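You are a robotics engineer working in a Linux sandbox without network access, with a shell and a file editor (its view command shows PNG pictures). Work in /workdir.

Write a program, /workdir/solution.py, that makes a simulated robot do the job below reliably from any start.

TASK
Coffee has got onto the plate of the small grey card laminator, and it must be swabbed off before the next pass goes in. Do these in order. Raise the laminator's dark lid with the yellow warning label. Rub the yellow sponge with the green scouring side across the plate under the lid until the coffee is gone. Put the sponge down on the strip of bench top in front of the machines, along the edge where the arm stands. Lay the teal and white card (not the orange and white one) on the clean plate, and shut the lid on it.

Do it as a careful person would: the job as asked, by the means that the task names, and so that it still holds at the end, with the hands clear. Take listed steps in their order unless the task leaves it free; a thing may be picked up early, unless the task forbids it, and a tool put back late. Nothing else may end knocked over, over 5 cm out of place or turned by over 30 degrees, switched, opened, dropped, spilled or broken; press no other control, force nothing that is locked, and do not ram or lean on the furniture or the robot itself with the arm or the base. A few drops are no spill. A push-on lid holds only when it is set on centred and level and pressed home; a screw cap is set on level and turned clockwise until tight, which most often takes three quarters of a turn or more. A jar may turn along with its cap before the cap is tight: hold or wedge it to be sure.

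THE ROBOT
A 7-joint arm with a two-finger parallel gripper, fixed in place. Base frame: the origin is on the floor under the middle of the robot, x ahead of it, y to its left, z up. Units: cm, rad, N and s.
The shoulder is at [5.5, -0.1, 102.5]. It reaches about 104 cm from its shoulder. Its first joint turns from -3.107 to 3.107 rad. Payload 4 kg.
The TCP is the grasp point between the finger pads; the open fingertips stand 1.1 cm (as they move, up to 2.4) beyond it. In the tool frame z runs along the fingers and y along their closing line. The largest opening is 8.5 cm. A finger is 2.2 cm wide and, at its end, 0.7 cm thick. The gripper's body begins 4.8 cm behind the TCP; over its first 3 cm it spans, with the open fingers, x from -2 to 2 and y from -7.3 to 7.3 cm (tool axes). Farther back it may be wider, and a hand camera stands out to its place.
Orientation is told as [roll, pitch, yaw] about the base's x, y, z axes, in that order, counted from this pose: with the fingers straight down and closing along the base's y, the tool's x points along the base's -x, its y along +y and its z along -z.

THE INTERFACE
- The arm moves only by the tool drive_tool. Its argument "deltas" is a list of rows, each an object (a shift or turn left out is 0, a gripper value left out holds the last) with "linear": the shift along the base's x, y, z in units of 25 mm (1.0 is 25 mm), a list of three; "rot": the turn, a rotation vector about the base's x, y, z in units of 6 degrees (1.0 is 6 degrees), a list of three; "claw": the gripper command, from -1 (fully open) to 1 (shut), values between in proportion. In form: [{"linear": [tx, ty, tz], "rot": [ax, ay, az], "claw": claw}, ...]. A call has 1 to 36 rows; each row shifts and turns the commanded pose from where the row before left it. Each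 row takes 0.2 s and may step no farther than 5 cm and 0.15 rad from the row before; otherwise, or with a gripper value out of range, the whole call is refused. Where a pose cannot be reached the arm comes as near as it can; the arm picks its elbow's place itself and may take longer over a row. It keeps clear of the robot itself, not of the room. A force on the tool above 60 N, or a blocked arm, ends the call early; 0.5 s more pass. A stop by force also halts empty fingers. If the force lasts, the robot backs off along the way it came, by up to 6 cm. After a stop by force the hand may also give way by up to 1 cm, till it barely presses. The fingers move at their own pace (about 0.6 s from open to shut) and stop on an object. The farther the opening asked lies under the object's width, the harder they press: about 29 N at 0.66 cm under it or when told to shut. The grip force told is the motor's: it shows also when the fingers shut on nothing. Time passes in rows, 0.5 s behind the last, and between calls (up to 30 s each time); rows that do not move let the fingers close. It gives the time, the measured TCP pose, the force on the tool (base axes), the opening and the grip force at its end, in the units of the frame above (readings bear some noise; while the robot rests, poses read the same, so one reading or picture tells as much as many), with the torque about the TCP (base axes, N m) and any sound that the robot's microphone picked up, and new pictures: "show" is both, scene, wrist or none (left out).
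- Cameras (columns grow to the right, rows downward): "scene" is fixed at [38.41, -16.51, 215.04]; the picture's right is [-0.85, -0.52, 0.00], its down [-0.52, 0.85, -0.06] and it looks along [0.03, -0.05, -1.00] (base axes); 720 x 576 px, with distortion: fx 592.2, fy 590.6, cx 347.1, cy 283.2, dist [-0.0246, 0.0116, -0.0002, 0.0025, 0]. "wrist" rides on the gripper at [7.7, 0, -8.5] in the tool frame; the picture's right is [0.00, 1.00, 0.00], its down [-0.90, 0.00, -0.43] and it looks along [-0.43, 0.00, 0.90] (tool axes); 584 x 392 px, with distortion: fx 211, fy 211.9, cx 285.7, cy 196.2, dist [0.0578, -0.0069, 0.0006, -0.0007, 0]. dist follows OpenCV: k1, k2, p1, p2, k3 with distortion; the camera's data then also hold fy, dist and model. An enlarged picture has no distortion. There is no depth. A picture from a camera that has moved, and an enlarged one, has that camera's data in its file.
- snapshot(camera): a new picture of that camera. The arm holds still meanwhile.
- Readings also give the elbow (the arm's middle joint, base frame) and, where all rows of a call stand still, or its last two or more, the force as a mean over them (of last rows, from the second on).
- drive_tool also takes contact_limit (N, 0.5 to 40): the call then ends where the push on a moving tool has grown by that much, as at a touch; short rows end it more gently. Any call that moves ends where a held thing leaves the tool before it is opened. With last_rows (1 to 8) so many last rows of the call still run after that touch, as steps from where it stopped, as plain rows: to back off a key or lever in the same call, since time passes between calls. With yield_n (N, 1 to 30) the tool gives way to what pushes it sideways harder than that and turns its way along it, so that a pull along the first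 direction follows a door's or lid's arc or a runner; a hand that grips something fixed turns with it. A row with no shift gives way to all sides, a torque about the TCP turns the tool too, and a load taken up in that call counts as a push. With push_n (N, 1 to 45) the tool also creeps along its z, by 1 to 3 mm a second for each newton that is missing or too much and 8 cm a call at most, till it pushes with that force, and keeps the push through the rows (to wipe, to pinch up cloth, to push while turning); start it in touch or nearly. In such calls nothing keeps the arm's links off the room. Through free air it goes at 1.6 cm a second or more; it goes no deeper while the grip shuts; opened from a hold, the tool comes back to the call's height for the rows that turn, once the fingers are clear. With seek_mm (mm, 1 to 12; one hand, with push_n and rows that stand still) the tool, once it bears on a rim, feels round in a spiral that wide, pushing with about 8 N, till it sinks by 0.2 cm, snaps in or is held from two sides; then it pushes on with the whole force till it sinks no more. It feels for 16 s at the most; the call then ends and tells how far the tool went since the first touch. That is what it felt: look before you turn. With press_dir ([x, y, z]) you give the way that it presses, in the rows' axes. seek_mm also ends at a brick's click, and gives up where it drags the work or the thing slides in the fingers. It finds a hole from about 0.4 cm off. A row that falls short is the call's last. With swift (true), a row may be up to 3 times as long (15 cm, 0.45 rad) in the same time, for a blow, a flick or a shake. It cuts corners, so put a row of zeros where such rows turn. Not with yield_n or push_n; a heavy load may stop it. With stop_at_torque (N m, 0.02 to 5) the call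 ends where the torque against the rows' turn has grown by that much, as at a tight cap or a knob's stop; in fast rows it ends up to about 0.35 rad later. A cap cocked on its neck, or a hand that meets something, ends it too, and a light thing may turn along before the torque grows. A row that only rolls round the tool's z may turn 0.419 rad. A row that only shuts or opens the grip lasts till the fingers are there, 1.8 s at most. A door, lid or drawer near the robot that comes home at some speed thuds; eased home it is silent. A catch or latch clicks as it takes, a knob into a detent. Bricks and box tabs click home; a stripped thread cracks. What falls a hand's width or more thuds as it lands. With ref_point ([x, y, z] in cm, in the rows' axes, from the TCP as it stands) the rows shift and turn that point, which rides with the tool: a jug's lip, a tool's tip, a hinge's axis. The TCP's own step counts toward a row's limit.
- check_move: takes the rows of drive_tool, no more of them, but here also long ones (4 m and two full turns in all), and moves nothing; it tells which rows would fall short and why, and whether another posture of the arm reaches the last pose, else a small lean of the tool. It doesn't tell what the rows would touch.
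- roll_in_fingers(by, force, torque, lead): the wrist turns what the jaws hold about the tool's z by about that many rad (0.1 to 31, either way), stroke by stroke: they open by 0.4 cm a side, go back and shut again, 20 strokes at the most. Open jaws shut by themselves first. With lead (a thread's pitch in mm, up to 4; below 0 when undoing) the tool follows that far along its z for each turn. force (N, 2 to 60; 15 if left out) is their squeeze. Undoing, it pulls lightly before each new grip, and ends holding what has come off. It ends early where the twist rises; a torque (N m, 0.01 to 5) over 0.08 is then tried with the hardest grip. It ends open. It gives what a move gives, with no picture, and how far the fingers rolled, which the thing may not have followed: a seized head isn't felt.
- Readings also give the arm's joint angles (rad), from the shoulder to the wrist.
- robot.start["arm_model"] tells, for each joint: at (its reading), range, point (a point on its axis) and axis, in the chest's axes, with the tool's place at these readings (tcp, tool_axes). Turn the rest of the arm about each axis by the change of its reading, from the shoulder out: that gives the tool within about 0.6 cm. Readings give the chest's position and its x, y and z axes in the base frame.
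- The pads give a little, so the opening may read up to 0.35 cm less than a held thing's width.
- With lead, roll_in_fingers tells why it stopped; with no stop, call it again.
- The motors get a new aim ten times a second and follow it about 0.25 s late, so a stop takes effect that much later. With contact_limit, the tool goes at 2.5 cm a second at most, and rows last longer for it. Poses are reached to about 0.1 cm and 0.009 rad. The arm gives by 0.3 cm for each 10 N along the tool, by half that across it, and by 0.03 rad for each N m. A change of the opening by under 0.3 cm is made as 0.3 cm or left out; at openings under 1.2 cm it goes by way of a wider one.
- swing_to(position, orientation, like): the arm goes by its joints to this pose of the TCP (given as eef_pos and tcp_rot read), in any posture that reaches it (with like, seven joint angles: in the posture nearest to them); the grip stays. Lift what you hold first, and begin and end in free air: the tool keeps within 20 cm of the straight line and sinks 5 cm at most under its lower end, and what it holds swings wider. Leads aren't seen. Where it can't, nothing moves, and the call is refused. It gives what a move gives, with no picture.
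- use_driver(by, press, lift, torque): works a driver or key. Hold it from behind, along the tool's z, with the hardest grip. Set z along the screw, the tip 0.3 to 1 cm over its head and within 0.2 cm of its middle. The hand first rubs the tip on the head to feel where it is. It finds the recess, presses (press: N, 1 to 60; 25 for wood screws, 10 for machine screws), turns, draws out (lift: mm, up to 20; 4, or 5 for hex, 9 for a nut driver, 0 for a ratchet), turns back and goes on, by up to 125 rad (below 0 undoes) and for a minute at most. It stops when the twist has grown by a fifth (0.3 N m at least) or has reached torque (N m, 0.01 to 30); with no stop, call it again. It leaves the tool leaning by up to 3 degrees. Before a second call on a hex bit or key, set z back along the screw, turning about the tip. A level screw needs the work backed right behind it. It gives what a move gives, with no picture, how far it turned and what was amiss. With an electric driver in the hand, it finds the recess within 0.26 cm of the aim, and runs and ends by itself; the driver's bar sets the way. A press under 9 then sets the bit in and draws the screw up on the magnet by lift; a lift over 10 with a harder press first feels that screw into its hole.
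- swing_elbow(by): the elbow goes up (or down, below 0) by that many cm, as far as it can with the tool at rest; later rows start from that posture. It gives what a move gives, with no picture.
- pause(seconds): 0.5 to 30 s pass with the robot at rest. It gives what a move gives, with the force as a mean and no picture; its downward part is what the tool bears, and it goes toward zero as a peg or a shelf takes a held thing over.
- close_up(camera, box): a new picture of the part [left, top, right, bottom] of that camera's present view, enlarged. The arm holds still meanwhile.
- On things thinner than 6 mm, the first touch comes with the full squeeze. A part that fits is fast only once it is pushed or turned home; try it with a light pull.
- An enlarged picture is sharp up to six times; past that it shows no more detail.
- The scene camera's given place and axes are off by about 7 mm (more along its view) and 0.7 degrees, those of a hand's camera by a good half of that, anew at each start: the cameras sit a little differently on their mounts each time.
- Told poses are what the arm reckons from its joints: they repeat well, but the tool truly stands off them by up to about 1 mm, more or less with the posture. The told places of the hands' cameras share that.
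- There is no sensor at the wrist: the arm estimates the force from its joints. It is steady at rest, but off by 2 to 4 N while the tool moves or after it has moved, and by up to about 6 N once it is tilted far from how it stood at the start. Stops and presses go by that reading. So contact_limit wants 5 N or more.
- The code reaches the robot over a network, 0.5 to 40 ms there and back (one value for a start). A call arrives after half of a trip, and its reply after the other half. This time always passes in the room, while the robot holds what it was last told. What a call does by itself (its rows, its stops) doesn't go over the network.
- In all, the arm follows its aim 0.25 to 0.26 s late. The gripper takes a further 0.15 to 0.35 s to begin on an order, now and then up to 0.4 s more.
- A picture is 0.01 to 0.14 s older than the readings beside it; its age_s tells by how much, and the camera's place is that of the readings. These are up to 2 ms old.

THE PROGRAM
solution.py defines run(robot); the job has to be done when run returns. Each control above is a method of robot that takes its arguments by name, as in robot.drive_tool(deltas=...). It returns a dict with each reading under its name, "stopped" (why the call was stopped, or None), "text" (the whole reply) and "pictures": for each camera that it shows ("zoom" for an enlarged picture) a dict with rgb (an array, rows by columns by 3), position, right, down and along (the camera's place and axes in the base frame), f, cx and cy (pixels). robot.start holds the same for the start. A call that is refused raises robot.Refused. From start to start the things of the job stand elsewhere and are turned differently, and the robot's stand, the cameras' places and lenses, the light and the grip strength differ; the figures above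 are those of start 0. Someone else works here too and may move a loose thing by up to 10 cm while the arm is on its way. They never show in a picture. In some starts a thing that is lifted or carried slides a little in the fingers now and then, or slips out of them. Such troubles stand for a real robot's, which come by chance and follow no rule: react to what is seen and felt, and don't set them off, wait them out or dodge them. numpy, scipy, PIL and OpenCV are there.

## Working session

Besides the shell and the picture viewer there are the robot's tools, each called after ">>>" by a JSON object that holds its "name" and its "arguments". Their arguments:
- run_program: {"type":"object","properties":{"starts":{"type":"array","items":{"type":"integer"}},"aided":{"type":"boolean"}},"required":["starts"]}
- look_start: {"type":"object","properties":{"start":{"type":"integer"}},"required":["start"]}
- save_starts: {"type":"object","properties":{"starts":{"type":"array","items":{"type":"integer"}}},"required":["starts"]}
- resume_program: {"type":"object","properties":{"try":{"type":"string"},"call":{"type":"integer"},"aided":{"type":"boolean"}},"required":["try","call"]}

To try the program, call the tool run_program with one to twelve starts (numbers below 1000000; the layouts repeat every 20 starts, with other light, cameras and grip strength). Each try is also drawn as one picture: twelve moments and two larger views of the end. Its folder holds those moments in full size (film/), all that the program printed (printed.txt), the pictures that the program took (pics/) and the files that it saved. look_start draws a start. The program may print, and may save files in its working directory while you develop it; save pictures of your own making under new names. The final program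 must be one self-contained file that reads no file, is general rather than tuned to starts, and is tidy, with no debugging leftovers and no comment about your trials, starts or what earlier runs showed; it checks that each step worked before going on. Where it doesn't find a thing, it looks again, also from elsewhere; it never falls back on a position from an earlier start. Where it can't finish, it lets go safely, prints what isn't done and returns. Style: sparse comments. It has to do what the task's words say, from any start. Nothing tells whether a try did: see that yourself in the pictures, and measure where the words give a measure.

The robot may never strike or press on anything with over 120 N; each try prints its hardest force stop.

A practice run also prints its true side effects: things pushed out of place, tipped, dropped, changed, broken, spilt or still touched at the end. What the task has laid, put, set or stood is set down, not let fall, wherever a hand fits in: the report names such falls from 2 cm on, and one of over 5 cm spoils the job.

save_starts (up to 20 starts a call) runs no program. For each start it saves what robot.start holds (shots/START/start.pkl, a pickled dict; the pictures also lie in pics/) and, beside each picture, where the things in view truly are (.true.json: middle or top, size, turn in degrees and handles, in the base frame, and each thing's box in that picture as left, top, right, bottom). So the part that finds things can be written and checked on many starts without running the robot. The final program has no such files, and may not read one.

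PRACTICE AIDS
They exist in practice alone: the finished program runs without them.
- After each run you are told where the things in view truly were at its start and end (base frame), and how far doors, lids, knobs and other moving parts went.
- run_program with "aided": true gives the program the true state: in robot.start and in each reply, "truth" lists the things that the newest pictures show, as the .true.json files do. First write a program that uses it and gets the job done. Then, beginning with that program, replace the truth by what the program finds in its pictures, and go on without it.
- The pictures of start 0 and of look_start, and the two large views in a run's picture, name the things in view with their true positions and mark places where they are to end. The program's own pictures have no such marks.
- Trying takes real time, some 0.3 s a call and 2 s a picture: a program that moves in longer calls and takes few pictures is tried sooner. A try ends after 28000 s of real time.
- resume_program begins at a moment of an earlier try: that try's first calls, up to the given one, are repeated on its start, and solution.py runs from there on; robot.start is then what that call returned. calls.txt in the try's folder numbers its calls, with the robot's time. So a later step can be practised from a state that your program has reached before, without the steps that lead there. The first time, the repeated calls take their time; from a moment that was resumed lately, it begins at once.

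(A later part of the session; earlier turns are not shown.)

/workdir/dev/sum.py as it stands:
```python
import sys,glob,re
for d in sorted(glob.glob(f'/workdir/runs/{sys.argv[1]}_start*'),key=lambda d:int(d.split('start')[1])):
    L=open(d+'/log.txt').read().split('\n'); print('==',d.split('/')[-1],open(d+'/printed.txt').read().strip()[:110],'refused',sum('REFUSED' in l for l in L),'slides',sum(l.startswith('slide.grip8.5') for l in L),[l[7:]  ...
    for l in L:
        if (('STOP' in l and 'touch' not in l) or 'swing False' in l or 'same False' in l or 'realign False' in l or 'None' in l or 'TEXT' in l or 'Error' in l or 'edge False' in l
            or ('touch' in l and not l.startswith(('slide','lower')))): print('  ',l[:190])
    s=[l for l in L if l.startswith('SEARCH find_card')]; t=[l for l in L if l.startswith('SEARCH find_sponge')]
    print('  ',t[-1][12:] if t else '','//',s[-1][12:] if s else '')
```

View /workdir/runs/025_start203/film.png

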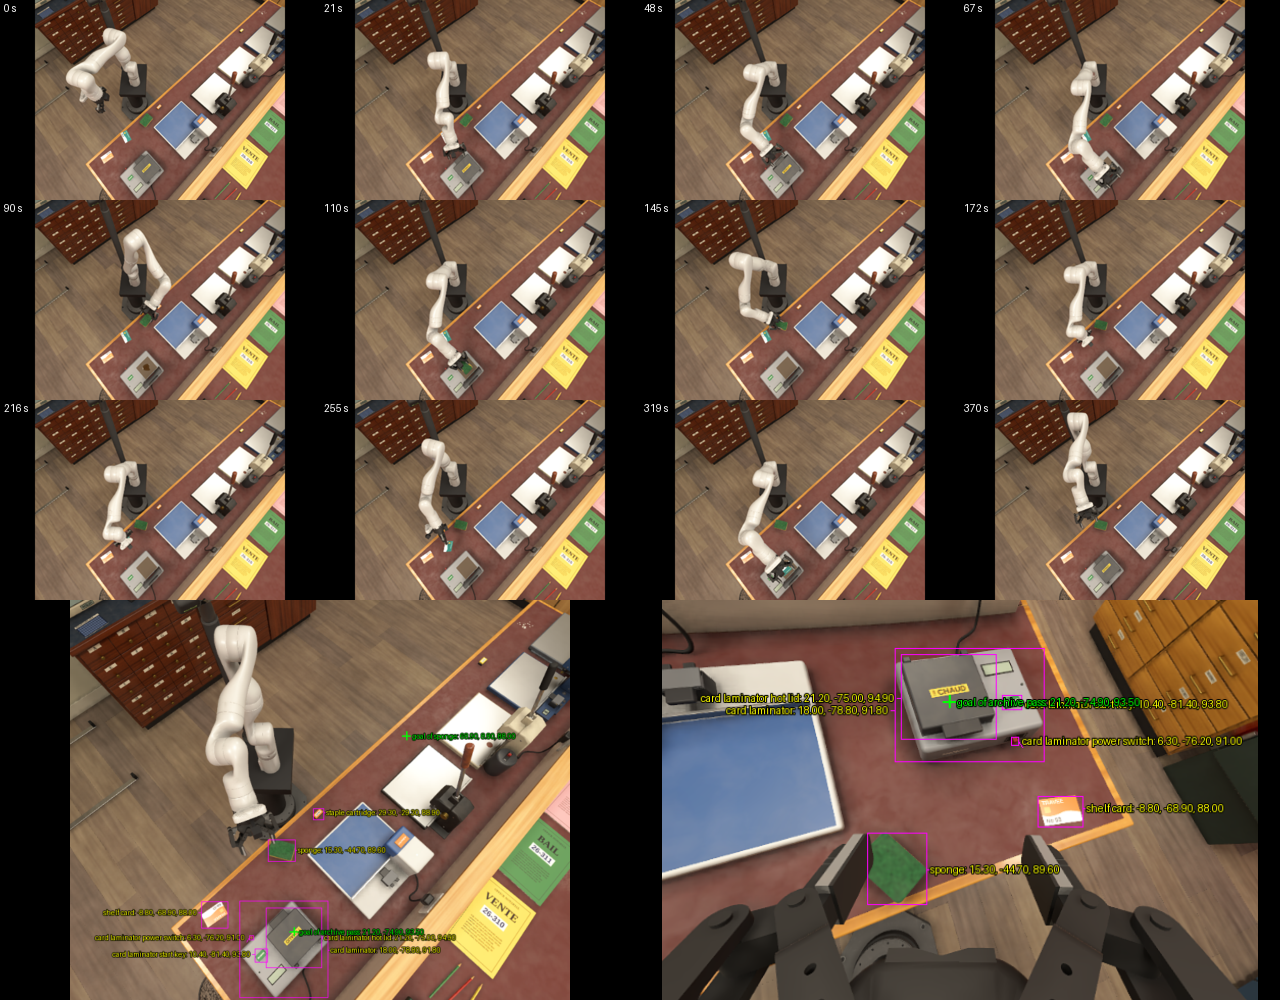

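>>> {"name": "run_program", "arguments": {"starts": [207,208,212,213,214,217,302,310,311,315,318,319]}}

```text
start 207: the program ran to its end; ended at 317 s after 180 calls; force stops 0; side effects: none; picture: runs/026_start207/film.png
truly, at the start (base frame, cm): card laminator hot lid middle [21.3, -75.0, 94.9], turned to -0.0 degrees (shut 0.0, open 95.0); sponge middle [16.1, -51.1, 89.6]; binding bench front top [68.9, 8.9, 88.0], turned -135.0 degrees; archive pass middle [6.9, -54.7, 88.0], turned -166.0 degrees; laminator plate top [21.2, -74.9, 93.5], turned -135.0 degrees; staple cartridge middle [29.4, -29.3, 88.9], turned -133.0 degrees; electric stapler staple key middle [59.4, -42.4, 100.8], slid to -0.0 (shut 0.0, open 0.2)
truly, at the end (base frame, cm): card laminator hot lid middle [21.3, -75.0, 94.9], turned to -0.0 degrees (shut 0.0, open 95.0); sponge middle [15.1, -44.5, 89.6]; binding bench front top [68.9, 8.9, 88.0], turned -135.0 degrees; laminator plate top [21.2, -74.9, 93.5], turned -135.0 degrees; staple cartridge middle [29.4, -29.3, 88.9], turned -133.0 degrees; card laminator power switch middle [6.3, -76.2, 91.0], slid to 0.0 (shut 0.0, open 1.2); shelf card middle [-8.8, -68.9, 88.0], turned -144.0 degrees; card laminator start key middle [10.5, -81.5, 93.8], slid to -0.0 (shut 0.0, open 0.2); card laminator middle [18.0, -78.8, 91.8], turned -135.0 degrees
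truly, parts that move: card laminator hot lid turns from 0 (shut) to 95 (open) degrees: -0 at the start, -0 to 92.3 on the way, -0 at the end; electric stapler staple key slides from 0 (shut) to 2 (open) mm: -0 at the start, -0 to -0 on the way, -0 at the end; card laminator power switch slides from 0 (shut) to 12 (open) mm: 0 at the start, 0 to 0 on the way, 0 at the end; card laminator start key slides from 0 (shut) to 2 (open) mm: -0 at the start, -0 to -0 on the way, -0 at the end; electric stapler magazine cover turns from 0 (shut) to 95 (open) degrees: -0 at the start, -0 to -0 on the way, -0 at the end; pencil drawer slides from 0 (shut) to 343 (open) mm: 0 at the start, 0 to 0 on the way, 0 at the end; cover drawer slides from 0 (shut) to 343 (open) mm: 0 at the start, 0 to 0 on the way, 0 at the end
The job is done.

start 208: the program ran to its end; ended at 310 s after 180 calls; force stops 0; side effects: none; picture: runs/026_start208/film.png
truly, at the start (base frame, cm): card laminator hot lid middle [68.1, -43.0, 94.9], turned to -0.0 degrees (shut 0.0, open 95.0); sponge middle [45.9, -35.5, 89.6]; binding bench front top [42.5, 50.0, 88.0], turned -90.0 degrees; archive pass middle [45.8, -51.4, 88.0], turned 161.0 degrees; laminator plate top [68.0, -43.0, 93.5], turned -90.0 degrees; staple cartridge middle [41.5, -5.0, 88.9], turned -88.0 degrees
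truly, at the end (base frame, cm): card laminator hot lid middle [68.1, -43.0, 94.9], turned to -0.0 degrees (shut 0.0, open 95.0); sponge middle [42.8, -30.4, 89.6]; binding bench front top [42.5, 50.0, 88.0], turned -90.0 degrees; laminator plate top [68.0, -43.0, 93.5], turned -90.0 degrees; card laminator power switch middle [58.3, -54.4, 91.0], slid to 0.0 (shut 0.0, open 1.2); shelf card middle [42.5, -60.0, 88.0], turned -99.0 degrees; card laminator start key middle [65.0, -55.2, 93.8], slid to -0.0 (shut 0.0, open 0.2); card laminator middle [68.5, -48.0, 91.8], turned -90.0 degrees; staple cartridge middle [41.5, -5.0, 88.9], turned -88.0 degrees
truly, parts that move: card laminator hot lid turns from 0 (shut) to 95 (open) degrees: -0 at the start, -0 to 93.1 on the way, -0 at the end; card laminator power switch slides from 0 (shut) to 12 (open) mm: 0 at the start, 0 to 0 on the way, 0 at the end; card laminator start key slides from 0 (shut) to 2 (open) mm: -0 at the start, -0 to -0 on the way, -0 at the end; cover drawer slides from 0 (shut) to 343 (open) mm: 0 at the start, 0 to 0 on the way, 0 at the end; electric stapler magazine cover turns from 0 (shut) to 95 (open) degrees: -0 at the start, -0 to -0 on the way, -0 at the end; pencil drawer slides from 0 (shut) to 343 (open) mm: 0 at the start, 0 to 0 on the way, 0 at the end; electric stapler staple key slides from 0 (shut) to 2 (open) mm: -0 at the start, -0 to -0 on the way, -0 at the end
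The job is done.

start 212: the program ran to its end; ended at 368 s after 211 calls; force stops 0; side effects: none; picture: runs/026_start212/film.png
truly, at the start (base frame, cm): card laminator hot lid middle [63.1, -43.0, 94.9], turned to -0.0 degrees (shut 0.0, open 95.0); sponge middle [33.6, -13.8, 89.6]; binding bench front top [37.5, 50.0, 88.0], turned -90.0 degrees; archive pass middle [32.8, -42.7, 88.0], turned -97.0 degrees; laminator plate top [63.0, -43.0, 93.5], turned -90.0 degrees; staple cartridge middle [36.5, -5.0, 88.9], turned -88.0 degrees; electric stapler staple key middle [67.0, 7.0, 100.8], slid to -0.0 (shut 0.0, open 0.2); cancelling perforator lever middle [64.3, 31.0, 122.0], turned to -0.0 degrees (shut 0.0, open 52.0); electric stapler middle [62.0, -4.0, 94.2], turned -90.0 degrees
truly, at the end (base frame, cm): card laminator hot lid middle [63.1, -43.0, 94.9], turned to -0.0 degrees (shut 0.0, open 95.0); sponge middle [37.4, -28.6, 89.6]; binding bench front top [37.5, 50.0, 88.0], turned -90.0 degrees; laminator plate top [63.0, -43.0, 93.5], turned -90.0 degrees; card laminator power switch middle [53.3, -54.4, 91.0], slid to 0.0 (shut 0.0, open 1.2); shelf card middle [37.5, -60.0, 88.0], turned -99.0 degrees; card laminator start key middle [60.0, -55.2, 93.8], slid to -0.0 (shut 0.0, open 0.2); staple cartridge middle [36.5, -5.0, 88.9], turned -88.0 degrees; card laminator middle [63.5, -48.0, 91.8], turned -90.0 degrees
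truly, parts that move: card laminator hot lid turns from 0 (shut) to 95 (open) degrees: -0 at the start, -0 to 92.8 on the way, -0 at the end; electric stapler staple key slides from 0 (shut) to 2 (open) mm: -0 at the start, -0 to -0 on the way, -0 at the end; cancelling perforator lever turns from 0 (shut) to 52 (open) degrees: -0 at the start, -0 to -0 on the way, -0 at the end; card laminator power switch slides from 0 (shut) to 12 (open) mm: 0 at the start, 0 to 0 on the way, 0 at the end; card laminator start key slides from 0 (shut) to 2 (open) mm: -0 at the start, -0 to -0 on the way, -0 at the end; cover drawer slides from 0 (shut) to 343 (open) mm: 0 at the start, 0 to 0 on the way, 0 at the end; electric stapler magazine cover turns from 0 (shut) to 95 (open) degrees: -0 at the start, -0 to -0 on the way, -0 at the end; pencil drawer slides from 0 (shut) to 343 (open) mm: 0 at the start, 0 to 0 on the way, 0 at the end
The job is done.

start 213: the program ran to its end; ended at 324 s after 180 calls; force stops 0; side effects: none; picture: runs/026_start213/film.png
truly, at the start (base frame, cm): card laminator hot lid middle [24.8, -71.5, 94.9], turned to -0.0 degrees (shut 0.0, open 95.0); sponge middle [18.5, -40.2, 89.6]; binding bench front top [72.5, 12.4, 88.0], turned -135.0 degrees; archive pass middle [4.6, -58.8, 88.0], turned -78.0 degrees; laminator plate top [24.8, -71.4, 93.5], turned -135.0 degrees; staple cartridge middle [32.9, -25.8, 88.9], turned -133.0 degrees
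truly, at the end (base frame, cm): card laminator hot lid middle [24.8, -71.5, 94.9], turned to -0.0 degrees (shut 0.0, open 95.0); sponge middle [16.5, -43.7, 89.6]; binding bench front top [72.5, 12.4, 88.0], turned -135.0 degrees; laminator plate top [24.7, -71.4, 93.5], turned -135.0 degrees; card laminator power switch middle [9.9, -72.7, 91.0], slid to 0.0 (shut 0.0, open 1.2); shelf card middle [-5.3, -65.4, 88.0], turned -144.0 degrees; card laminator start key middle [14.0, -77.9, 93.8], slid to -0.0 (shut 0.0, open 0.2); card laminator middle [21.6, -75.3, 91.8], turned -135.0 degrees; staple cartridge middle [32.9, -25.8, 88.9], turned -133.0 degrees
truly, parts that move: card laminator hot lid turns from 0 (shut) to 95 (open) degrees: -0 at the start, -0 to 92.2 on the way, -0 at the end; card laminator power switch slides from 0 (shut) to 12 (open) mm: 0 at the start, 0 to 0 on the way, 0 at the end; card laminator start key slides from 0 (shut) to 2 (open) mm: -0 at the start, -0 to -0 on the way, -0 at the end; cover drawer slides from 0 (shut) to 343 (open) mm: 0 at the start, 0 to 0 on the way, 0 at the end; electric stapler magazine cover turns from 0 (shut) to 95 (open) degrees: -0 at the start, -0 to -0 on the way, -0 at the end; pencil drawer slides from 0 (shut) to 343 (open) mm: 0 at the start, 0 to 0 on the way, 0 at the end; electric stapler staple key slides from 0 (shut) to 2 (open) mm: -0 at the start, -0 to -0 on the way, -0 at the end
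The job is done.

start 214: the program ran to its end; ended at 315 s after 203 calls; force stops 0; side effects: none; picture: runs/026_start214/film.png
truly, at the start (base frame, cm): card laminator hot lid middle [63.1, -38.0, 94.9], turned to -0.0 degrees (shut 0.0, open 95.0); sponge middle [40.4, -30.3, 89.6]; binding bench front top [37.5, 55.0, 88.0], turned -90.0 degrees; archive pass middle [39.8, -44.6, 88.0], turned -77.0 degrees; laminator plate top [63.0, -38.0, 93.5], turned -90.0 degrees; staple cartridge middle [36.5, 0.0, 88.9], turned -88.0 degrees
truly, at the end (base frame, cm): card laminator hot lid middle [63.1, -38.0, 94.9], turned to -0.0 degrees (shut 0.0, open 95.0); sponge middle [37.6, -24.0, 89.6]; binding bench front top [37.5, 55.0, 88.0], turned -90.0 degrees; laminator plate top [63.0, -38.0, 93.5], turned -90.0 degrees; card laminator power switch middle [53.3, -49.4, 91.0], slid to 0.0 (shut 0.0, open 1.2); shelf card middle [37.5, -55.0, 88.0], turned -99.0 degrees; card laminator start key middle [60.0, -50.2, 93.8], slid to -0.0 (shut 0.0, open 0.2); card laminator middle [63.5, -43.0, 91.8], turned -90.0 degrees; staple cartridge middle [36.5, 0.0, 88.9], turned -88.0 degrees
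truly, parts that move: card laminator hot lid turns from 0 (shut) to 95 (open) degrees: -0 at the start, -0 to 91.9 on the way, -0 at the end; card laminator power switch slides from 0 (shut) to 12 (open) mm: 0 at the start, 0 to 0 on the way, 0 at the end; card laminator start key slides from 0 (shut) to 2 (open) mm: -0 at the start, -0 to -0 on the way, -0 at the end; cover drawer slides from 0 (shut) to 343 (open) mm: 0 at the start, 0 to 0 on the way, 0 at the end; electric stapler magazine cover turns from 0 (shut) to 95 (open) degrees: -0 at the start, -0 to -0 on the way, -0 at the end; pencil drawer slides from 0 (shut) to 343 (open) mm: 0 at the start, 0 to 0 on the way, 0 at the end; electric stapler staple key slides from 0 (shut) to 2 (open) mm: -0 at the start, -0 to -0 on the way, -0 at the end
The job is done.

start 217: the program ran to its end; ended at 321 s after 181 calls; force stops 0; side effects: none; picture: runs/026_start217/film.png
truly, at the start (base frame, cm): card laminator hot lid middle [21.3, -68.0, 94.9], turned to -0.0 degrees (shut 0.0, open 95.0); sponge middle [14.2, -35.0, 89.6]; binding bench front top [68.9, 15.9, 88.0], turned -135.0 degrees; archive pass middle [5.7, -53.2, 88.0], turned 14.0 degrees; laminator plate top [21.2, -67.9, 93.5], turned -135.0 degrees; staple cartridge middle [29.3, -22.3, 88.9], turned -133.0 degrees; electric stapler staple key middle [59.4, -35.3, 100.8], slid to -0.0 (shut 0.0, open 0.2); cancelling perforator lever middle [74.4, -16.4, 122.0], turned to -0.0 degrees (shut 0.0, open 52.0); electric stapler middle [48.1, -39.6, 94.2], turned -135.0 degrees
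truly, at the end (base frame, cm): card laminator hot lid middle [21.3, -67.9, 94.9], turned to -0.0 degrees (shut 0.0, open 95.0); sponge middle [13.3, -40.0, 89.6]; binding bench front top [68.9, 15.9, 88.0], turned -135.0 degrees; laminator plate top [21.2, -67.9, 93.5], turned -135.0 degrees; card laminator power switch middle [6.3, -69.1, 91.0], slid to 0.0 (shut 0.0, open 1.2); shelf card middle [-8.8, -61.9, 88.0], turned -144.0 degrees; card laminator start key middle [10.5, -74.4, 93.8], slid to -0.0 (shut 0.0, open 0.2); card laminator middle [18.0, -71.8, 91.8], turned -135.0 degrees; staple cartridge middle [29.3, -22.3, 88.9], turned -133.0 degrees
truly, parts that move: card laminator hot lid turns from 0 (shut) to 95 (open) degrees: -0 at the start, -0 to 92.4 on the way, -0 at the end; electric stapler staple key slides from 0 (shut) to 2 (open) mm: -0 at the start, -0 to -0 on the way, -0 at the end; cancelling perforator lever turns from 0 (shut) to 52 (open) degrees: -0 at the start, -0 to -0 on the way, -0 at the end; card laminator power switch slides from 0 (shut) to 12 (open) mm: 0 at the start, 0 to 0 on the way, 0 at the end; card laminator start key slides from 0 (shut) to 2 (open) mm: -0 at the start, -0 to -0 on the way, -0 at the end; electric stapler magazine cover turns from 0 (shut) to 95 (open) degrees: -0 at the start, -0 to -0 on the way, -0 at the end; cover drawer slides from 0 (shut) to 343 (open) mm: 0 at the start, 0 to 0 on the way, 0 at the end; pencil drawer slides from 0 (shut) to 343 (open) mm: 0 at the start, 0 to 0 on the way, 0 at the end
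The job is done.

start 302: the program ran to its end; ended at 308 s after 180 calls; force stops 0; side effects: none; picture: runs/026_start302/film.png
truly, at the start (base frame, cm): card laminator hot lid middle [17.8, -78.6, 94.9], turned to -0.0 degrees (shut 0.0, open 95.0); sponge middle [12.8, -55.4, 89.6]; binding bench front top [65.4, 5.3, 88.0], turned -135.0 degrees; archive pass middle [7.8, -47.5, 88.0], turned -159.0 degrees; laminator plate top [17.7, -78.5, 93.5], turned -135.0 degrees; staple cartridge middle [25.8, -32.9, 88.9], turned -133.0 degrees; electric stapler staple key middle [55.9, -46.0, 100.8], slid to -0.0 (shut 0.0, open 0.2); cancelling perforator lever middle [70.9, -27.1, 122.0], turned to -0.0 degrees (shut 0.0, open 52.0); electric stapler middle [44.6, -50.2, 94.2], turned -135.0 degrees
truly, at the end (base frame, cm): card laminator hot lid middle [17.7, -78.5, 94.9], turned to -0.0 degrees (shut 0.0, open 95.0); sponge middle [20.2, -40.1, 89.6]; binding bench front top [65.4, 5.3, 88.0], turned -135.0 degrees; laminator plate top [17.7, -78.5, 93.5], turned -135.0 degrees; staple cartridge middle [25.8, -32.9, 88.9], turned -133.0 degrees; electric stapler staple key middle [55.9, -46.0, 100.8], slid to -0.0 (shut 0.0, open 0.2); electric stapler middle [44.6, -50.2, 94.2], turned -135.0 degrees; electric stapler magazine cover middle [51.7, -57.3, 92.8], turned to -0.0 degrees (shut 0.0, open 95.0)
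truly, parts that move: card laminator hot lid turns from 0 (shut) to 95 (open) degrees: -0 at the start, -0 to 93.3 on the way, -0 at the end; electric stapler staple key slides from 0 (shut) to 2 (open) mm: -0 at the start, -0 to -0 on the way, -0 at the end; cancelling perforator lever turns from 0 (shut) to 52 (open) degrees: -0 at the start, -0 to -0 on the way, -0 at the end; card laminator power switch slides from 0 (shut) to 12 (open) mm: 0 at the start, 0 to 0 on the way, 0 at the end; card laminator start key slides from 0 (shut) to 2 (open) mm: -0 at the start, -0 to -0 on the way, -0 at the end; electric stapler magazine cover turns from 0 (shut) to 95 (open) degrees: -0 at the start, -0 to -0 on the way, -0 at the end; cover drawer slides from 0 (shut) to 343 (open) mm: 0 at the start, 0 to 0 on the way, 0 at the end; pencil drawer slides from 0 (shut) to 343 (open) mm: 0 at the start, 0 to 0 on the way, 0 at the end
The job is done.

start 310: the program ran to its end; ended at 342 s after 198 calls; force stops 0; side effects: none; picture: runs/026_start310/film.png
truly, at the start (base frame, cm): card laminator hot lid middle [24.8, -71.5, 94.9], turned to -0.0 degrees (shut 0.0, open 95.0); sponge middle [23.2, -35.6, 89.6]; binding bench front top [72.5, 12.4, 88.0], turned -135.0 degrees; archive pass middle [16.6, -49.3, 88.0], turned 83.0 degrees; laminator plate top [24.8, -71.4, 93.5], turned -135.0 degrees; staple cartridge middle [32.9, -25.8, 88.9], turned -133.0 degrees
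truly, at the end (base frame, cm): card laminator hot lid middle [24.8, -71.5, 94.9], turned to -0.0 degrees (shut 0.0, open 95.0); sponge middle [23.1, -36.9, 89.6]; binding bench front top [72.5, 12.4, 88.0], turned -135.0 degrees; laminator plate top [24.7, -71.4, 93.5], turned -135.0 degrees; staple cartridge middle [32.9, -25.8, 88.9], turned -133.0 degrees; card laminator power switch middle [9.9, -72.7, 91.0], slid to 0.0 (shut 0.0, open 1.2); card laminator middle [21.6, -75.3, 91.8], turned -135.0 degrees; card laminator start key middle [14.0, -77.9, 93.8], slid to -0.0 (shut 0.0, open 0.2); shelf card middle [-5.3, -65.4, 88.0], turned -144.0 degrees
truly, parts that move: card laminator hot lid turns from 0 (shut) to 95 (open) degrees: -0 at the start, -0 to 93.4 on the way, -0 at the end; card laminator power switch slides from 0 (shut) to 12 (open) mm: 0 at the start, 0 to 0 on the way, 0 at the end; card laminator start key slides from 0 (shut) to 2 (open) mm: -0 at the start, -0 to -0 on the way, -0 at the end; cover drawer slides from 0 (shut) to 343 (open) mm: 0 at the start, 0 to 0 on the way, 0 at the end; electric stapler magazine cover turns from 0 (shut) to 95 (open) degrees: -0 at the start, -0 to -0 on the way, -0 at the end; pencil drawer slides from 0 (shut) to 343 (open) mm: 0 at the start, 0 to 0 on the way, 0 at the end; electric stapler staple key slides from 0 (shut) to 2 (open) mm: -0 at the start, -0 to -0 on the way, -0 at the end
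The job is done.

start 311: the program ran to its end; ended at 341 s after 197 calls; force stops 0; side effects: none; picture: runs/026_start311/film.png
truly, at the start (base frame, cm): card laminator hot lid middle [24.8, -78.6, 94.9], turned to -0.0 degrees (shut 0.0, open 95.0); sponge middle [21.9, -48.7, 89.6]; binding bench front top [72.5, 5.3, 88.0], turned -135.0 degrees; archive pass middle [-0.8, -65.5, 88.0], turned -50.0 degrees; laminator plate top [24.8, -78.5, 93.5], turned -135.0 degrees; staple cartridge middle [32.9, -32.9, 88.9], turned -133.0 degrees
truly, at the end (base frame, cm): card laminator hot lid middle [24.8, -78.5, 94.9], turned to -0.0 degrees (shut 0.0, open 95.0); sponge middle [15.6, -52.0, 89.6]; binding bench front top [72.5, 5.3, 88.0], turned -135.0 degrees; laminator plate top [24.8, -78.5, 93.5], turned -135.0 degrees; staple cartridge middle [32.9, -32.9, 88.9], turned -133.0 degrees; card laminator power switch middle [9.9, -79.7, 91.0], slid to 0.0 (shut 0.0, open 1.2); shelf card middle [-5.3, -72.5, 88.0], turned -144.0 degrees; card laminator start key middle [14.0, -85.0, 93.8], slid to -0.0 (shut 0.0, open 0.2); card laminator middle [21.6, -82.4, 91.8], turned -135.0 degrees
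truly, parts that move: card laminator hot lid turns from 0 (shut) to 95 (open) degrees: -0 at the start, -0 to 93.6 on the way, -0 at the end; card laminator power switch slides from 0 (shut) to 12 (open) mm: 0 at the start, 0 to 0 on the way, 0 at the end; card laminator start key slides from 0 (shut) to 2 (open) mm: -0 at the start, -0 to -0 on the way, -0 at the end; cover drawer slides from 0 (shut) to 343 (open) mm: 0 at the start, 0 to 0 on the way, 0 at the end; electric stapler magazine cover turns from 0 (shut) to 95 (open) degrees: -0 at the start, -0 to -0 on the way, -0 at the end; pencil drawer slides from 0 (shut) to 343 (open) mm: 0 at the start, 0 to 0 on the way, 0 at the end; electric stapler staple key slides from 0 (shut) to 2 (open) mm: -0 at the start, -0 to -0 on the way, -0 at the end
The job is done.

start 315: the program ran to its end; ended at 314 s after 182 calls; force stops 0; side effects: none; picture: runs/026_start315/film.png
truly, at the start (base frame, cm): card laminator hot lid middle [24.8, -71.5, 94.9], turned to -0.0 degrees (shut 0.0, open 95.0); sponge middle [25.8, -32.7, 89.6]; binding bench front top [72.5, 12.4, 88.0], turned -135.0 degrees; archive pass middle [13.2, -55.1, 88.0], turned -26.0 degrees; laminator plate top [24.7, -71.4, 93.5], turned -135.0 degrees; shelf card middle [-5.3, -65.4, 88.0], turned -144.0 degrees
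truly, at the end (base frame, cm): card laminator hot lid middle [24.8, -71.5, 94.9], turned to -0.0 degrees (shut 0.0, open 95.0); sponge middle [17.7, -42.7, 89.6]; binding bench front top [72.5, 12.4, 88.0], turned -135.0 degrees; laminator plate top [24.7, -71.4, 93.5], turned -135.0 degrees; card laminator power switch middle [9.8, -72.7, 91.0], slid to 0.0 (shut 0.0, open 1.2); shelf card middle [-5.3, -65.4, 88.0], turned -144.0 degrees; card laminator start key middle [14.0, -77.9, 93.8], slid to -0.0 (shut 0.0, open 0.2); card laminator middle [21.5, -75.3, 91.8], turned -135.0 degrees; staple cartridge middle [32.9, -25.8, 88.9], turned -133.0 degrees
truly, parts that move: card laminator hot lid turns from 0 (shut) to 95 (open) degrees: -0 at the start, -0 to 93.6 on the way, -0 at the end; card laminator power switch slides from 0 (shut) to 12 (open) mm: 0 at the start, 0 to 0 on the way, 0 at the end; card laminator start key slides from 0 (shut) to 2 (open) mm: -0 at the start, -0 to -0 on the way, -0 at the end; cover drawer slides from 0 (shut) to 343 (open) mm: 0 at the start, 0 to 0 on the way, 0 at the end; electric stapler magazine cover turns from 0 (shut) to 95 (open) degrees: -0 at the start, -0 to -0 on the way, -0 at the end; pencil drawer slides from 0 (shut) to 343 (open) mm: 0 at the start, 0 to 0 on the way, 0 at the end; electric stapler staple key slides from 0 (shut) to 2 (open) mm: -0 at the start, -0 to -0 on the way, -0 at the end
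The job is done.

start 318: the program ran to its end; ended at 344 s after 198 calls; force stops 0; side effects: none; picture: runs/026_start318/film.png
truly, at the start (base frame, cm): card laminator hot lid middle [17.8, -78.6, 94.9], turned to -0.0 degrees (shut 0.0, open 95.0); sponge middle [10.9, -59.4, 89.6]; binding bench front top [65.4, 5.3, 88.0], turned -135.0 degrees; archive pass middle [14.6, -43.3, 88.0], turned -46.0 degrees; laminator plate top [17.7, -78.5, 93.5], turned -135.0 degrees; staple cartridge middle [25.8, -32.9, 88.9], turned -133.0 degrees
truly, at the end (base frame, cm): card laminator hot lid middle [17.7, -78.5, 94.9], turned to -0.0 degrees (shut 0.0, open 95.0); sponge middle [33.0, -27.2, 89.6]; binding bench front top [65.4, 5.3, 88.0], turned -135.0 degrees; laminator plate top [17.7, -78.5, 93.5], turned -135.0 degrees; staple cartridge middle [25.8, -32.9, 88.9], turned -133.0 degrees; electric stapler staple key middle [55.9, -46.0, 100.8], slid to -0.0 (shut 0.0, open 0.2); electric stapler middle [44.6, -50.2, 94.2], turned -135.0 degrees; electric stapler magazine cover middle [51.7, -57.3, 92.8], turned to -0.0 degrees (shut 0.0, open 95.0); cancelling perforator lever middle [70.9, -27.1, 122.0], turned to -0.0 degrees (shut 0.0, open 52.0)
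truly, parts that move: card laminator hot lid turns from 0 (shut) to 95 (open) degrees: -0 at the start, -0 to 93.1 on the way, -0 at the end; card laminator power switch slides from 0 (shut) to 12 (open) mm: 0 at the start, 0 to 0 on the way, 0 at the end; card laminator start key slides from 0 (shut) to 2 (open) mm: -0 at the start, -0 to -0 on the way, -0 at the end; cover drawer slides from 0 (shut) to 343 (open) mm: 0 at the start, 0 to 0 on the way, 0 at the end; electric stapler magazine cover turns from 0 (shut) to 95 (open) degrees: -0 at the start, -0 to -0 on the way, -0 at the end; pencil drawer slides from 0 (shut) to 343 (open) mm: 0 at the start, 0 to 0 on the way, 0 at the end; electric stapler staple key slides from 0 (shut) to 2 (open) mm: -0 at the start, -0 to -0 on the way, -0 at the end; cancelling perforator lever turns from 0 (shut) to 52 (open) degrees: -0 at the start, -0 to -0 on the way, -0 at the end
The job is done.

start 319: the program ran to its end; ended at 421 s after 255 calls; force stops 2, the hardest at 60 N; side effects: none; picture: runs/026_start319/film.png
truly, at the start (base frame, cm): card laminator hot lid middle [17.8, -71.5, 94.9], turned to -0.0 degrees (shut 0.0, open 95.0); sponge middle [12.0, -39.9, 89.6]; archive pass middle [2.6, -45.5, 88.0], turned -51.0 degrees; laminator plate top [17.7, -71.4, 93.5], turned -135.0 degrees; staple cartridge middle [25.8, -25.8, 88.9], turned -133.0 degrees; electric stapler staple key middle [55.9, -38.9, 100.8], slid to -0.0 (shut 0.0, open 0.2); cancelling perforator lever middle [70.9, -20.0, 122.0], turned to -0.0 degrees (shut 0.0, open 52.0); electric stapler middle [44.6, -43.1, 94.2], turned -135.0 degrees
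truly, at the end (base frame, cm): card laminator hot lid middle [17.7, -71.5, 94.9], turned to -0.0 degrees (shut 0.0, open 95.0); sponge middle [14.7, -38.4, 89.6]; binding bench front top [65.4, 12.4, 88.0], turned -135.0 degrees; laminator plate top [17.7, -71.4, 93.5], turned -135.0 degrees; staple cartridge middle [25.8, -25.8, 88.9], turned -133.0 degrees; card laminator power switch middle [2.8, -72.7, 91.0], slid to 0.0 (shut 0.0, open 1.2); card laminator middle [14.5, -75.3, 91.8], turned -135.0 degrees; card laminator start key middle [6.9, -77.9, 93.8], slid to -0.0 (shut 0.0, open 0.2); shelf card middle [-12.4, -65.4, 88.0], turned -144.0 degrees
truly, parts that move: card laminator hot lid turns from 0 (shut) to 95 (open) degrees: -0 at the start, -0 to 92.4 on the way, -0 at the end; electric stapler staple key slides from 0 (shut) to 2 (open) mm: -0 at the start, -0 to -0 on the way, -0 at the end; cancelling perforator lever turns from 0 (shut) to 52 (open) degrees: -0 at the start, -0 to -0 on the way, -0 at the end; card laminator power switch slides from 0 (shut) to 12 (open) mm: 0 at the start, 0 to 0 on the way, 0 at the end; card laminator start key slides from 0 (shut) to 2 (open) mm: -0 at the start, -0 to -0 on the way, -0 at the end; electric stapler magazine cover turns from 0 (shut) to 95 (open) degrees: -0 at the start, -0 to -0 on the way, -0 at the end; cancelling perforator ram slides from 0 (shut) to 33 (open) mm: -0 at the start, -0 to -0 on the way, -0 at the end; cover drawer slides from 0 (shut) to 343 (open) mm: 0 at the start, 0 to 0 on the way, 0 at the end
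The job is done.
```

```bash
cd /workdir && sed -i "s/ or 'same False' in l or/ or/; s/or 'None' in l or/or ('None' in l and 'same' not in l) or/" dev/sum.py && python3 dev/sum.py 026
```

```text
== 026_start207 The job is done. refused 0 slides 2 ['0.000']
   sponge [-17.18 -25.98   3.2 ] -59.2 s0.88 |  // card [-0.   -0.06  5.58] -0.0 s0.96 | 
== 026_start208 The job is done. refused 0 slides 2 ['0.000']
   sponge [-12.64 -25.25   3.2 ] -89.1 s0.93 |  // card [0.01 0.16 5.58] -0.0 s0.93 | 
== 026_start212 The job is done. refused 4 slides 3 ['0.000']
    swing False [-20.79 -32.45  20.16] q[-0.89 -0.1  -0.    1.87 -0.18  1.19  0.45] dq0.50 
   sponge [-14.44 -25.6    3.2 ] -58.6 s0.88 |  // card [-0.04  0.09  5.58] -0.9 s0.97 | 
== 026_start213 The job is done. refused 0 slides 2 ['0.000']
   sponge [-13.93 -25.38   3.2 ] -58.7 s0.87 |  // card [0.04 0.04 5.58] -0.0 s0.95 | 
== 026_start214 The job is done. refused 16 slides 2 ['0.000']
    swing False [-12.28 -29.51  19.67] q[-0.96 -0.13  0.06  2.   -0.41  0.9   0.83] dq0.13 
    swing False [-13.03 -33.43  20.09] q[-1.22 -0.19 -0.14  2.   -0.34  0.99  0.76] dq0.19 
    swing False [-16.97 -34.18  10.31] q[-0.98 -0.17  0.    2.33 -0.4   0.65  0.87] dq0.32 
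    swing False [-16.79 -30.82  13.07] q[-0.99 -0.11  0.03  2.2  -0.51  0.81  1.02] dq0.21 
   sponge [-13.95 -25.29   3.2 ] -59.8 s0.90 |  // card [0.23 0.35 5.58] 1.9 s0.96 | 
== 026_start217 The job is done. refused 0 slides 2 ['0.000']
   sponge [-14.07 -25.35   3.2 ] -60.3 s0.92 |  // card [-0.04 -0.22  5.58] 0.0 s0.93 | 
== 026_start302 The job is done. refused 0 slides 2 ['0.000']
   sponge [-28.96 -25.32   3.2 ] -60.5 s0.92 |  // card [0.06 0.05 5.58] -0.0 s0.96 | 
== 026_start310 The job is done. refused 0 slides 3 ['0.000']
   sponge [-23.16 -25.74   3.2 ] 0.9 s0.93 |  // card [-0.03 -0.25  5.58] 0.0 s0.94 | 
== 026_start311 The job is done. refused 0 slides 3 ['0.000']
   sponge [-12.22 -25.13   3.2 ] -89.9 s0.90 |  // card [0.23 0.37 5.58] -0.0 s0.97 | 
== 026_start315 The job is done. refused 0 slides 2 ['0.000']
   sponge [-15.36 -25.36   3.2 ] -60.2 s0.92 |  // card [-0.06  0.17  5.58] -0.8 s0.96 | 
== 026_start318 The job is done. refused 0 slides 3 ['0.000']
   sponge [-47.16 -25.34   3.2 ] -0.0 s0.91 |  // card [-0.01  0.08  5.58] -0.7 s0.96 | 
== 026_start319 The job is done. refused 4 slides 5 ['0.000']
    swing False [-43.6  -32.58  10.32] q[-1.15 -0.25 -0.07  2.37 -0.43  0.79  1.12] dq0.12 
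   slide.move STOP t229 [ -2.54 -26.02   1.88] e[0. 0. 0.] F[-1.4 -0.3  1. ] w6.31/0.2 |  stopped in row 2: the force on the tool passed its limit at 60 N (the readings are from after the st 
   slide.move STOP t255 [ -2.29 -26.06   1.86] e[0. 0. 0.] F[-0.9 -0.1 -0.4] w6.28/0.0 |  stopped in row 2: the force on the tool passed its limit at 60 N (the readings are from after the st 
   sponge [-21.14 -25.56   3.2 ] -60.8 s0.93 |  // card [0.   0.1  5.58] 0.4 s0.96 | 
```

```bash
cd /workdir && n=$(grep -n 'SEARCH find_card' runs/026_start319/log.txt | head -1 | cut -d: -f1); sed -n "$((n-3)),$((n+85))p" runs/026_start319/log.txt | cut -c1-170; ls runs/026_start319/pics/*.png | xargs -n1 basename | tr '\n' ' '; ls runs/026_start319/film; grep -n -B8 -A3 '60 N' runs/013_start19/log.txt | cut -c1-200
```

```text
 swing True [-13.38 -33.07  20.02] q[-1.64 -0.09  0.14  1.93 -0.24  0.94  0.61] dq0.16 
 swing True [-12.59 -36.47  10.43] q[-1.66 -0.02  0.22  2.2  -0.36  0.6   0.76] dq0.23 
 edge True [ -0.13 -31.08   0.  ] -0.24
SEARCH find_card [ -7.49 -29.04   0.08] 83.6 s0.97 | 
 swing True [ -9.82 -35.65  16.22] q[-1.65 -0.04  0.24  2.01 -0.27  0.8   0.65] dq0.24 
 swing True [ -7.46 -28.3    8.44] q[-1.62  0.43  0.02  1.57 -0.01  1.14  0.85] dq0.02 
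slide.grip2.0 t195 [ -7.44 -28.32   8.43] e[ 0.04  0.01 -0.04] F[ 0.5 -3.6  0.4] w2.04/0.0 |   
slide.move t196 [ -7.47 -28.34   4.98] e[ 0.01 -0.    0.01] F[-1.9 -1.2  0.4] w2.04/0.1 |   
 same False None
 same True [-0.06 -0.    0.  ] -0.6 s0.59
slide.move t198 [ -7.46 -28.37   3.18] e[ 0.02 -0.04  0.01] F[ 0.6 -1.1  1.4] w2.04/0.1 |   
slide.move STOP t201 [ -7.43 -28.35   2.44] e[ 0.05 -0.02 -0.01] F[-1.1 -0.9  1. ] w2.04/0.0 |  stopped in row 14: touch; the commanded pose now lies on the row's line, a
slide.move t202 [ -7.42 -28.35   2.43] e[ 0.06 -0.01  0.24] F[-1.7 -1.6  5.4] w2.04/0.2 |   
slide.move t205 [ -2.24 -25.32   2.44] e[-0.13  0.05  0.25] F[-3.7 -2.6  4.9] w2.08/0.8 |   
slide.move t207 [ -2.26 -25.31   3.46] e[-0.02  0.01  0.02] F[-0.8 -1.1 -2.7] w2.04/0.0 |   
slide.move t208 [ -2.31 -25.25   8.45] e[-0.05  0.06 -0.01] F[-0.5 -0.8 -2. ] w2.04/0.1 |   
slide.grip8.5 t209 [ -2.31 -25.24   8.45] e[-0.04  0.07 -0.01] F[-0.4 -0.6 -1.5] w8.47/0.0 |   
 swing True [ -7.29 -33.39  10.38] q[-1.78  0.12  0.09  2.05 -0.36  0.61  0.73] dq0.09 
 edge True [ -0.1 -31.    0. ] -0.19
SEARCH find_card [ -2.37 -26.02   0.08] 83.5 s0.98 | 
 swing True [ -7.33 -34.04  16.25] q[-1.76  0.04  0.13  1.93 -0.29  0.8   0.64] dq0.13 
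 swing True [ -2.36 -26.03   7.81] q[-1.64  0.56  0.05  1.39 -0.03  1.2  -0.78] dq0.05 
slide.grip6.3 t222 [ -2.35 -26.04   7.81] e[ 0.02 -0.02 -0.05] F[-2.2 -0.2 -0.7] w6.28/0.1 |   
slide.move t223 [ -2.37 -26.04   4.33] e[ 0.01 -0.02 -0.03] F[-2.  -0.4  0.2] w6.28/0.0 |   
 same False [-5.11 -3.02  0.  ] 0.2 s0.97
 same True [-0.01  0.02  0.  ] -0.0 s0.73
slide.move t225 [ -2.37 -26.07   2.61] e[ 0.01 -0.05  0.05] F[-0.6 -0.1 -0.9] w6.28/0.2 |   
slide.move STOP t228 [ -2.32 -26.     1.87] e[ 0.06  0.02 -0.01] F[-0.5 -1.1  0.6] w6.28/0.2 |  stopped in row 11: touch; the commanded pose now lies on the row's line, a
slide.move t228 [ -2.32 -25.99   1.85] e[0.06 0.03 0.23] F[ 0.1 -1.8  4.1] w6.31/0.8 |   
slide.move STOP t229 [ -2.54 -26.02   1.88] e[0. 0. 0.] F[-1.4 -0.3  1. ] w6.31/0.2 |  stopped in row 2: the force on the tool passed its limit at 60 N (the readings are 
slide.move t231 [ -2.53 -25.99   2.87] e[ 0.01  0.04 -0.01] F[-0.8 -1.5 -3.4] w6.28/0.2 |   
slide.move t232 [ -2.54 -26.     7.93] e[-0.01 -0.01  0.06] F[-0.4 -1.3 -1.9] w6.28/0.0 |   
slide.grip8.5 t233 [ -2.54 -26.     7.92] e[-0.01 -0.01  0.05] F[-0.4 -1.3 -1.7] w8.47/0.1 |   
 swing True [ -7.22 -33.3   10.37] q[-1.85  0.12  0.01  2.05 -0.34  0.6   0.7 ] dq0.01 
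 edge True [ -0.07 -31.02   0.  ] -0.14
SEARCH find_card [ -2.3  -26.05   0.08] 83.4 s0.98 | 
 swing True [ -7.3  -34.04  16.24] q[-1.84  0.04  0.04  1.93 -0.28  0.8   0.63] dq0.04 
 swing True [ -2.28 -26.08   7.82] q[-1.64  0.56  0.05  1.39 -0.03  1.2  -0.78] dq0.05 
slide.grip6.3 t248 [ -2.28 -26.08   7.82] e[ 0.02 -0.03 -0.04] F[-0.5 -0.8  0.5] w6.28/0.1 |   
slide.move t249 [ -2.37 -25.99   4.39] e[-0.07  0.06  0.03] F[-0.3 -0.8 -0.3] w6.28/0.0 |   
 same True [-0.07  0.03  0.  ] 0.1 s0.98
slide.move t250 [ -2.32 -26.11   2.58] e[-0.02 -0.06  0.02] F[ 0.8 -0.2 -0.2] w6.28/0.2 |   
slide.move STOP t253 [ -2.3  -26.06   1.85] e[-0.   -0.01 -0.01] F[-1.2 -1.3  1.3] w6.31/0.1 |  stopped in row 11: touch; the commanded pose now lies on the row's line, a
slide.move t254 [ -2.27 -26.03   1.83] e[0.03 0.02 0.23] F[-2.4 -2.   4.9] w6.31/0.9 |   
slide.move STOP t255 [ -2.29 -26.06   1.86] e[0. 0. 0.] F[-0.9 -0.1 -0.4] w6.28/0.0 |  stopped in row 2: the force on the tool passed its limit at 60 N (the readings are 
slide.move t256 [ -2.31 -25.98   2.93] e[-0.02  0.08  0.07] F[-0.1 -0.5 -3. ] w6.28/0.1 |   
slide.move t257 [ -2.32 -25.93   7.99] e[-0.01  0.06  0.06] F[-0.6 -0.3 -1.6] w6.28/0.0 |   
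slide.grip8.5 t258 [ -2.32 -25.95   7.98] e[-0.01  0.03  0.05] F[-0.4 -0.3 -1.3] w8.47/0.1 |   
 swing True [ -7.24 -33.25  10.37] q[-1.85  0.12  0.    2.05 -0.33  0.6   0.68] dq0.01 
 edge True [  0.01 -31.02   0.  ] 0.01
SEARCH find_card [ -2.29 -26.01   0.08] 83.3 s0.98 | 
 swing True [ -7.26 -34.07  16.19] q[-1.85  0.04  0.03  1.93 -0.27  0.79  0.62] dq0.03 
 swing True [ -2.28 -26.02   7.87] q[-1.63  0.56  0.06  1.38 -0.03  1.2  -0.77] dq0.06 
slide.grip6.3 t274 [ -2.29 -26.03   7.86] e[ 0.   -0.02  0.  ] F[ 0.1 -1.1  0.8] w6.28/0.0 |   
slide.move t275 [ -2.32 -25.95   4.33] e[-0.03  0.06 -0.03] F[-0.1 -0.7 -0.4] w6.28/0.0 |   
 same True [-0.01 -0.04  0.  ] 0.0 s0.98
slide.move t276 [ -2.26 -26.03   2.54] e[ 0.03 -0.02 -0.02] F[-0.4 -0.2  1. ] w6.28/0.0 |   
slide.move STOP t280 [ -2.25 -25.99   1.87] e[ 0.05  0.02 -0.01] F[-0.3 -1.2  1.4] w6.31/0.6 |  stopped in row 13: touch; the commanded pose now lies on the row's line, a
slide.move t280 [ -2.23 -25.96   1.85] e[0.06 0.05 0.23] F[-0.8 -1.6  4.5] w6.31/0.1 |   
slide.move t285 [ -2.1  -25.92   1.85] e[-0.1   0.09  0.23] F[-4.9  0.5  5.3] w6.36/2.1 |   
slide.move t287 [ -2.05 -25.95   2.88] e[ 0.05 -0.02  0.03] F[ 0.2 -0.6 -2.3] w6.28/0.0 |   
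slide.move t288 [ -2.09 -25.92   7.83] e[-0.04  0.03 -0.05] F[ 0.   0.  -1.5] w6.28/0.0 |   
slide.grip8.5 t289 [ -2.08 -25.92   7.83] e[-0.03  0.03 -0.05] F[-0.1 -0.  -1.2] w8.47/0.1 |   
 swing True [ -7.2  -33.3   10.32] q[-1.89  0.12 -0.03  2.05 -0.32  0.6   0.68] dq0.03 
 edge True [ -0.04 -31.03   0.  ] -0.08
SEARCH find_card [ -1.95 -25.95   0.08] 58.7 s0.98 | 
 swing True [ -1.99 -24.95   8.44] q[-1.65  0.58  0.02  1.33 -0.01  1.24  0.88] dq0.02 
slide.grip2.5 t300 [ -1.97 -24.99   8.44] e[-0.02 -0.04 -0.  ] F[-0.7 -0.3  0.1] w2.48/0.0 |   
slide.move t301 [ -1.95 -24.98   4.9 ] e[ 0.   -0.02 -0.04] F[-1.1  1.3  1.9] w2.48/0.1 |   
 same False [-0.34 -0.06  0.  ] 24.6 s0.98
 same True [-0.04  0.04  0.  ] -0.1 s0.62
slide.move t303 [ -1.88 -24.95   3.15] e[0.07 0.   0.01] F[-1.1 -1.1  0.2] w2.48/0.0 |   
slide.move STOP t307 [ -1.92 -24.98   2.46] e[ 0.03 -0.02 -0.01] F[-0.1 -1.3  0.2] w2.48/0.3 |  stopped in row 14: touch; the commanded pose now lies on the row's line, a
slide.move t307 [ -1.92 -24.98   2.45] e[ 0.03 -0.02  0.24] F[ 0.4 -2.   4.3] w2.48/0.0 |   
slide.move t310 [ -1.9  -29.71   2.43] e[0.06 0.17 0.22] F[-0.7  2.4  3.8] w2.48/0.0 |   
slide.move t311 [ -1.91 -29.69   3.37] e[-0.01  0.01 -0.06] F[ 0.5 -0.8 -2.9] w2.48/0.0 |   
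slide.move t312 [ -1.92 -29.71   8.38] e[-0.01 -0.02  0.01] F[ 0.4  0.6 -2.2] w2.48/0.0 |   
slide.grip8.5 t314 [ -1.92 -29.69   8.32] e[-0.01  0.01 -0.05] F[ 0.4 -0.1 -1.8] w8.52/0.0 |   
 swing True [ -7.72 -37.77  10.44] q[-1.86  0.05  0.11  2.13 -0.37  0.6   0.75] dq0.11 
 edge True [ -0.01 -31.03   0.  ] -0.02
SEARCH find_card [ -1.97 -30.63   0.08] 58.7 s0.96 | 
  via [ -5.54 -38.98  30.77]
 swing True [ -1.77 -40.14  10.  ] q[-2.63  0.92  0.02  1.93 -1.28  1.68  1.3 ] dq0.02 
 same False [0.02 4.68 0.  ] 0.0 s0.98
 same True [ 0.02 -0.19  0.  ] 0.1 s0.95
carry.grip2.2 t327 [ -1.78 -40.09  10.09] e[0.02 0.02 0.01] F[-1.1  2.6 -0.7] w2.23/0.1 |   
carry.move t328 [ -1.83 -40.11   0.05] e[-0.02  0.01 -0.03] F[-0.   1.6 -1.9] w2.23/0.0 |   
carry.move t331 [ -1.9  -35.61   0.05] e[-0.02  0.01 -0.03] F[-0.6 -0.5 -1.3] w2.23/0.1 |   
carry.grip0.0 t332 [ -1.89 -35.62   0.05] e[-0.01  0.   -0.03] F[-0.6 -0.5 -1.3] w0.12/16.0 |   
000_scene.png 000_wrist.png 004_zoom.png 008_zoom.png 013_zoom.png 017_zoom.png 021_zoom.png 024_zoom.png 030_zoom.png 056_zoom.png 060_wrist.png 064_wrist.png 068_zoom.png 071_wrist.png 078_scene.png 097_zoom.png 101_wrist.png 109_zoom.png 121_zoom.png 122_scene.png 131_zoom.png 135_wrist.png 138_zoom.png 141_wrist.png 147_zoom.png 158_zoom.png 161_wrist.png 167_zoom.png 178_zoom.png 181_wrist.png 187_zoom.png 198_zoom.png 201_wrist.png 206_zoom.png 218_zoom.png 223_zoom.png 234_zoom.png 238_zoom.png 261_zoom.png 291_zoom.png 294_zoom.png 00_0s.png
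01_27s.png
02_50s.png
03_74s.png
04_97s.png
05_116s.png
06_140s.png
07_175s.png
08_221s.png
09_280s.png
10_347s.png
11_421s.png
135- swing True [ -6.98 -31.07  16.2 ] q[-1.72  0.08  0.1   1.89 -0.28  0.8   0.62] dq0.10 
136- swing True [ -2.51 -19.49   7.84] q[-1.55  0.66  0.06  1.21 -0.04  1.28 -1.48] dq0.06 
137-slide.grip6.3 t286 [ -2.5  -19.49   7.83] e[ 0.02 -0.02 -0.02] F[-0.7  0.1  0. ] w6.32/0.0 | [ -2.51 -19.4    0.06] 49.2 t0  
138-slide.move t287 [ -2.59 -19.49   4.36] e[-0.06 -0.02  0.01] F[-1.3  0.3  0.9] w6.32/0.0 | [ -2.51 -19.4    0.06] 49.2 t0  
139- same True [-0.1  0.2  0. ] -0.1 s0.59
140-slide.move t289 [ -2.56 -19.44   2.6 ] e[-0.03  0.04  0.05] F[-0.7  1.1  1.9] w6.32/0.1 | [ -2.51 -19.4    0.06] 49.2 t0  
141-slide.move STOP t292 [ -2.53 -19.42   2.05] e[-0.01  0.05 -0.  ] F[0.6 0.6 1.5] w6.32/0.3 | [ -2.51 -19.4    0.06] 49.2 t0 stopped in row 13: touch; the commanded pose now lies on the row's line, 
142-slide.move t293 [ -2.54 -19.43   2.04] e[-0.01  0.04  0.29] F[0.3 1.3 5.1] w6.36/0.6 | [ -2.51 -19.4    0.06] 49.2 t0  
143:slide.move STOP t294 [ -2.53 -19.42   2.06] e[-0.01  0.08  0.31] F[0.8 0.4 1.8] w6.32/0.1 | [ -2.51 -19.4    0.06] 49.2 t0 stopped in row 2: the force on the tool passed its limit at 60 N (the rea
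144-slide.move t295 [ -2.54 -19.4    3.4 ] e[-0.01  0.02  0.34] F[0.4 0.7 0.3] w6.32/0.1 | [ -2.51 -19.4    0.06] 49.2 t0  
145-slide.move t296 [ -2.57 -19.36   8.8 ] e[-0.03  0.04  0.4 ] F[ 0.5  1.3 -1.8] w6.32/0.0 | [ -2.51 -19.4    0.06] 49.2 t0  
146-slide.grip8.5 t297 [ -2.57 -19.35   8.79] e[-0.03  0.06  0.39] F[ 0.6  1.3 -1.6] w8.52/0.1 | [ -2.51 -19.4    0.06] 49.2 t0  
```

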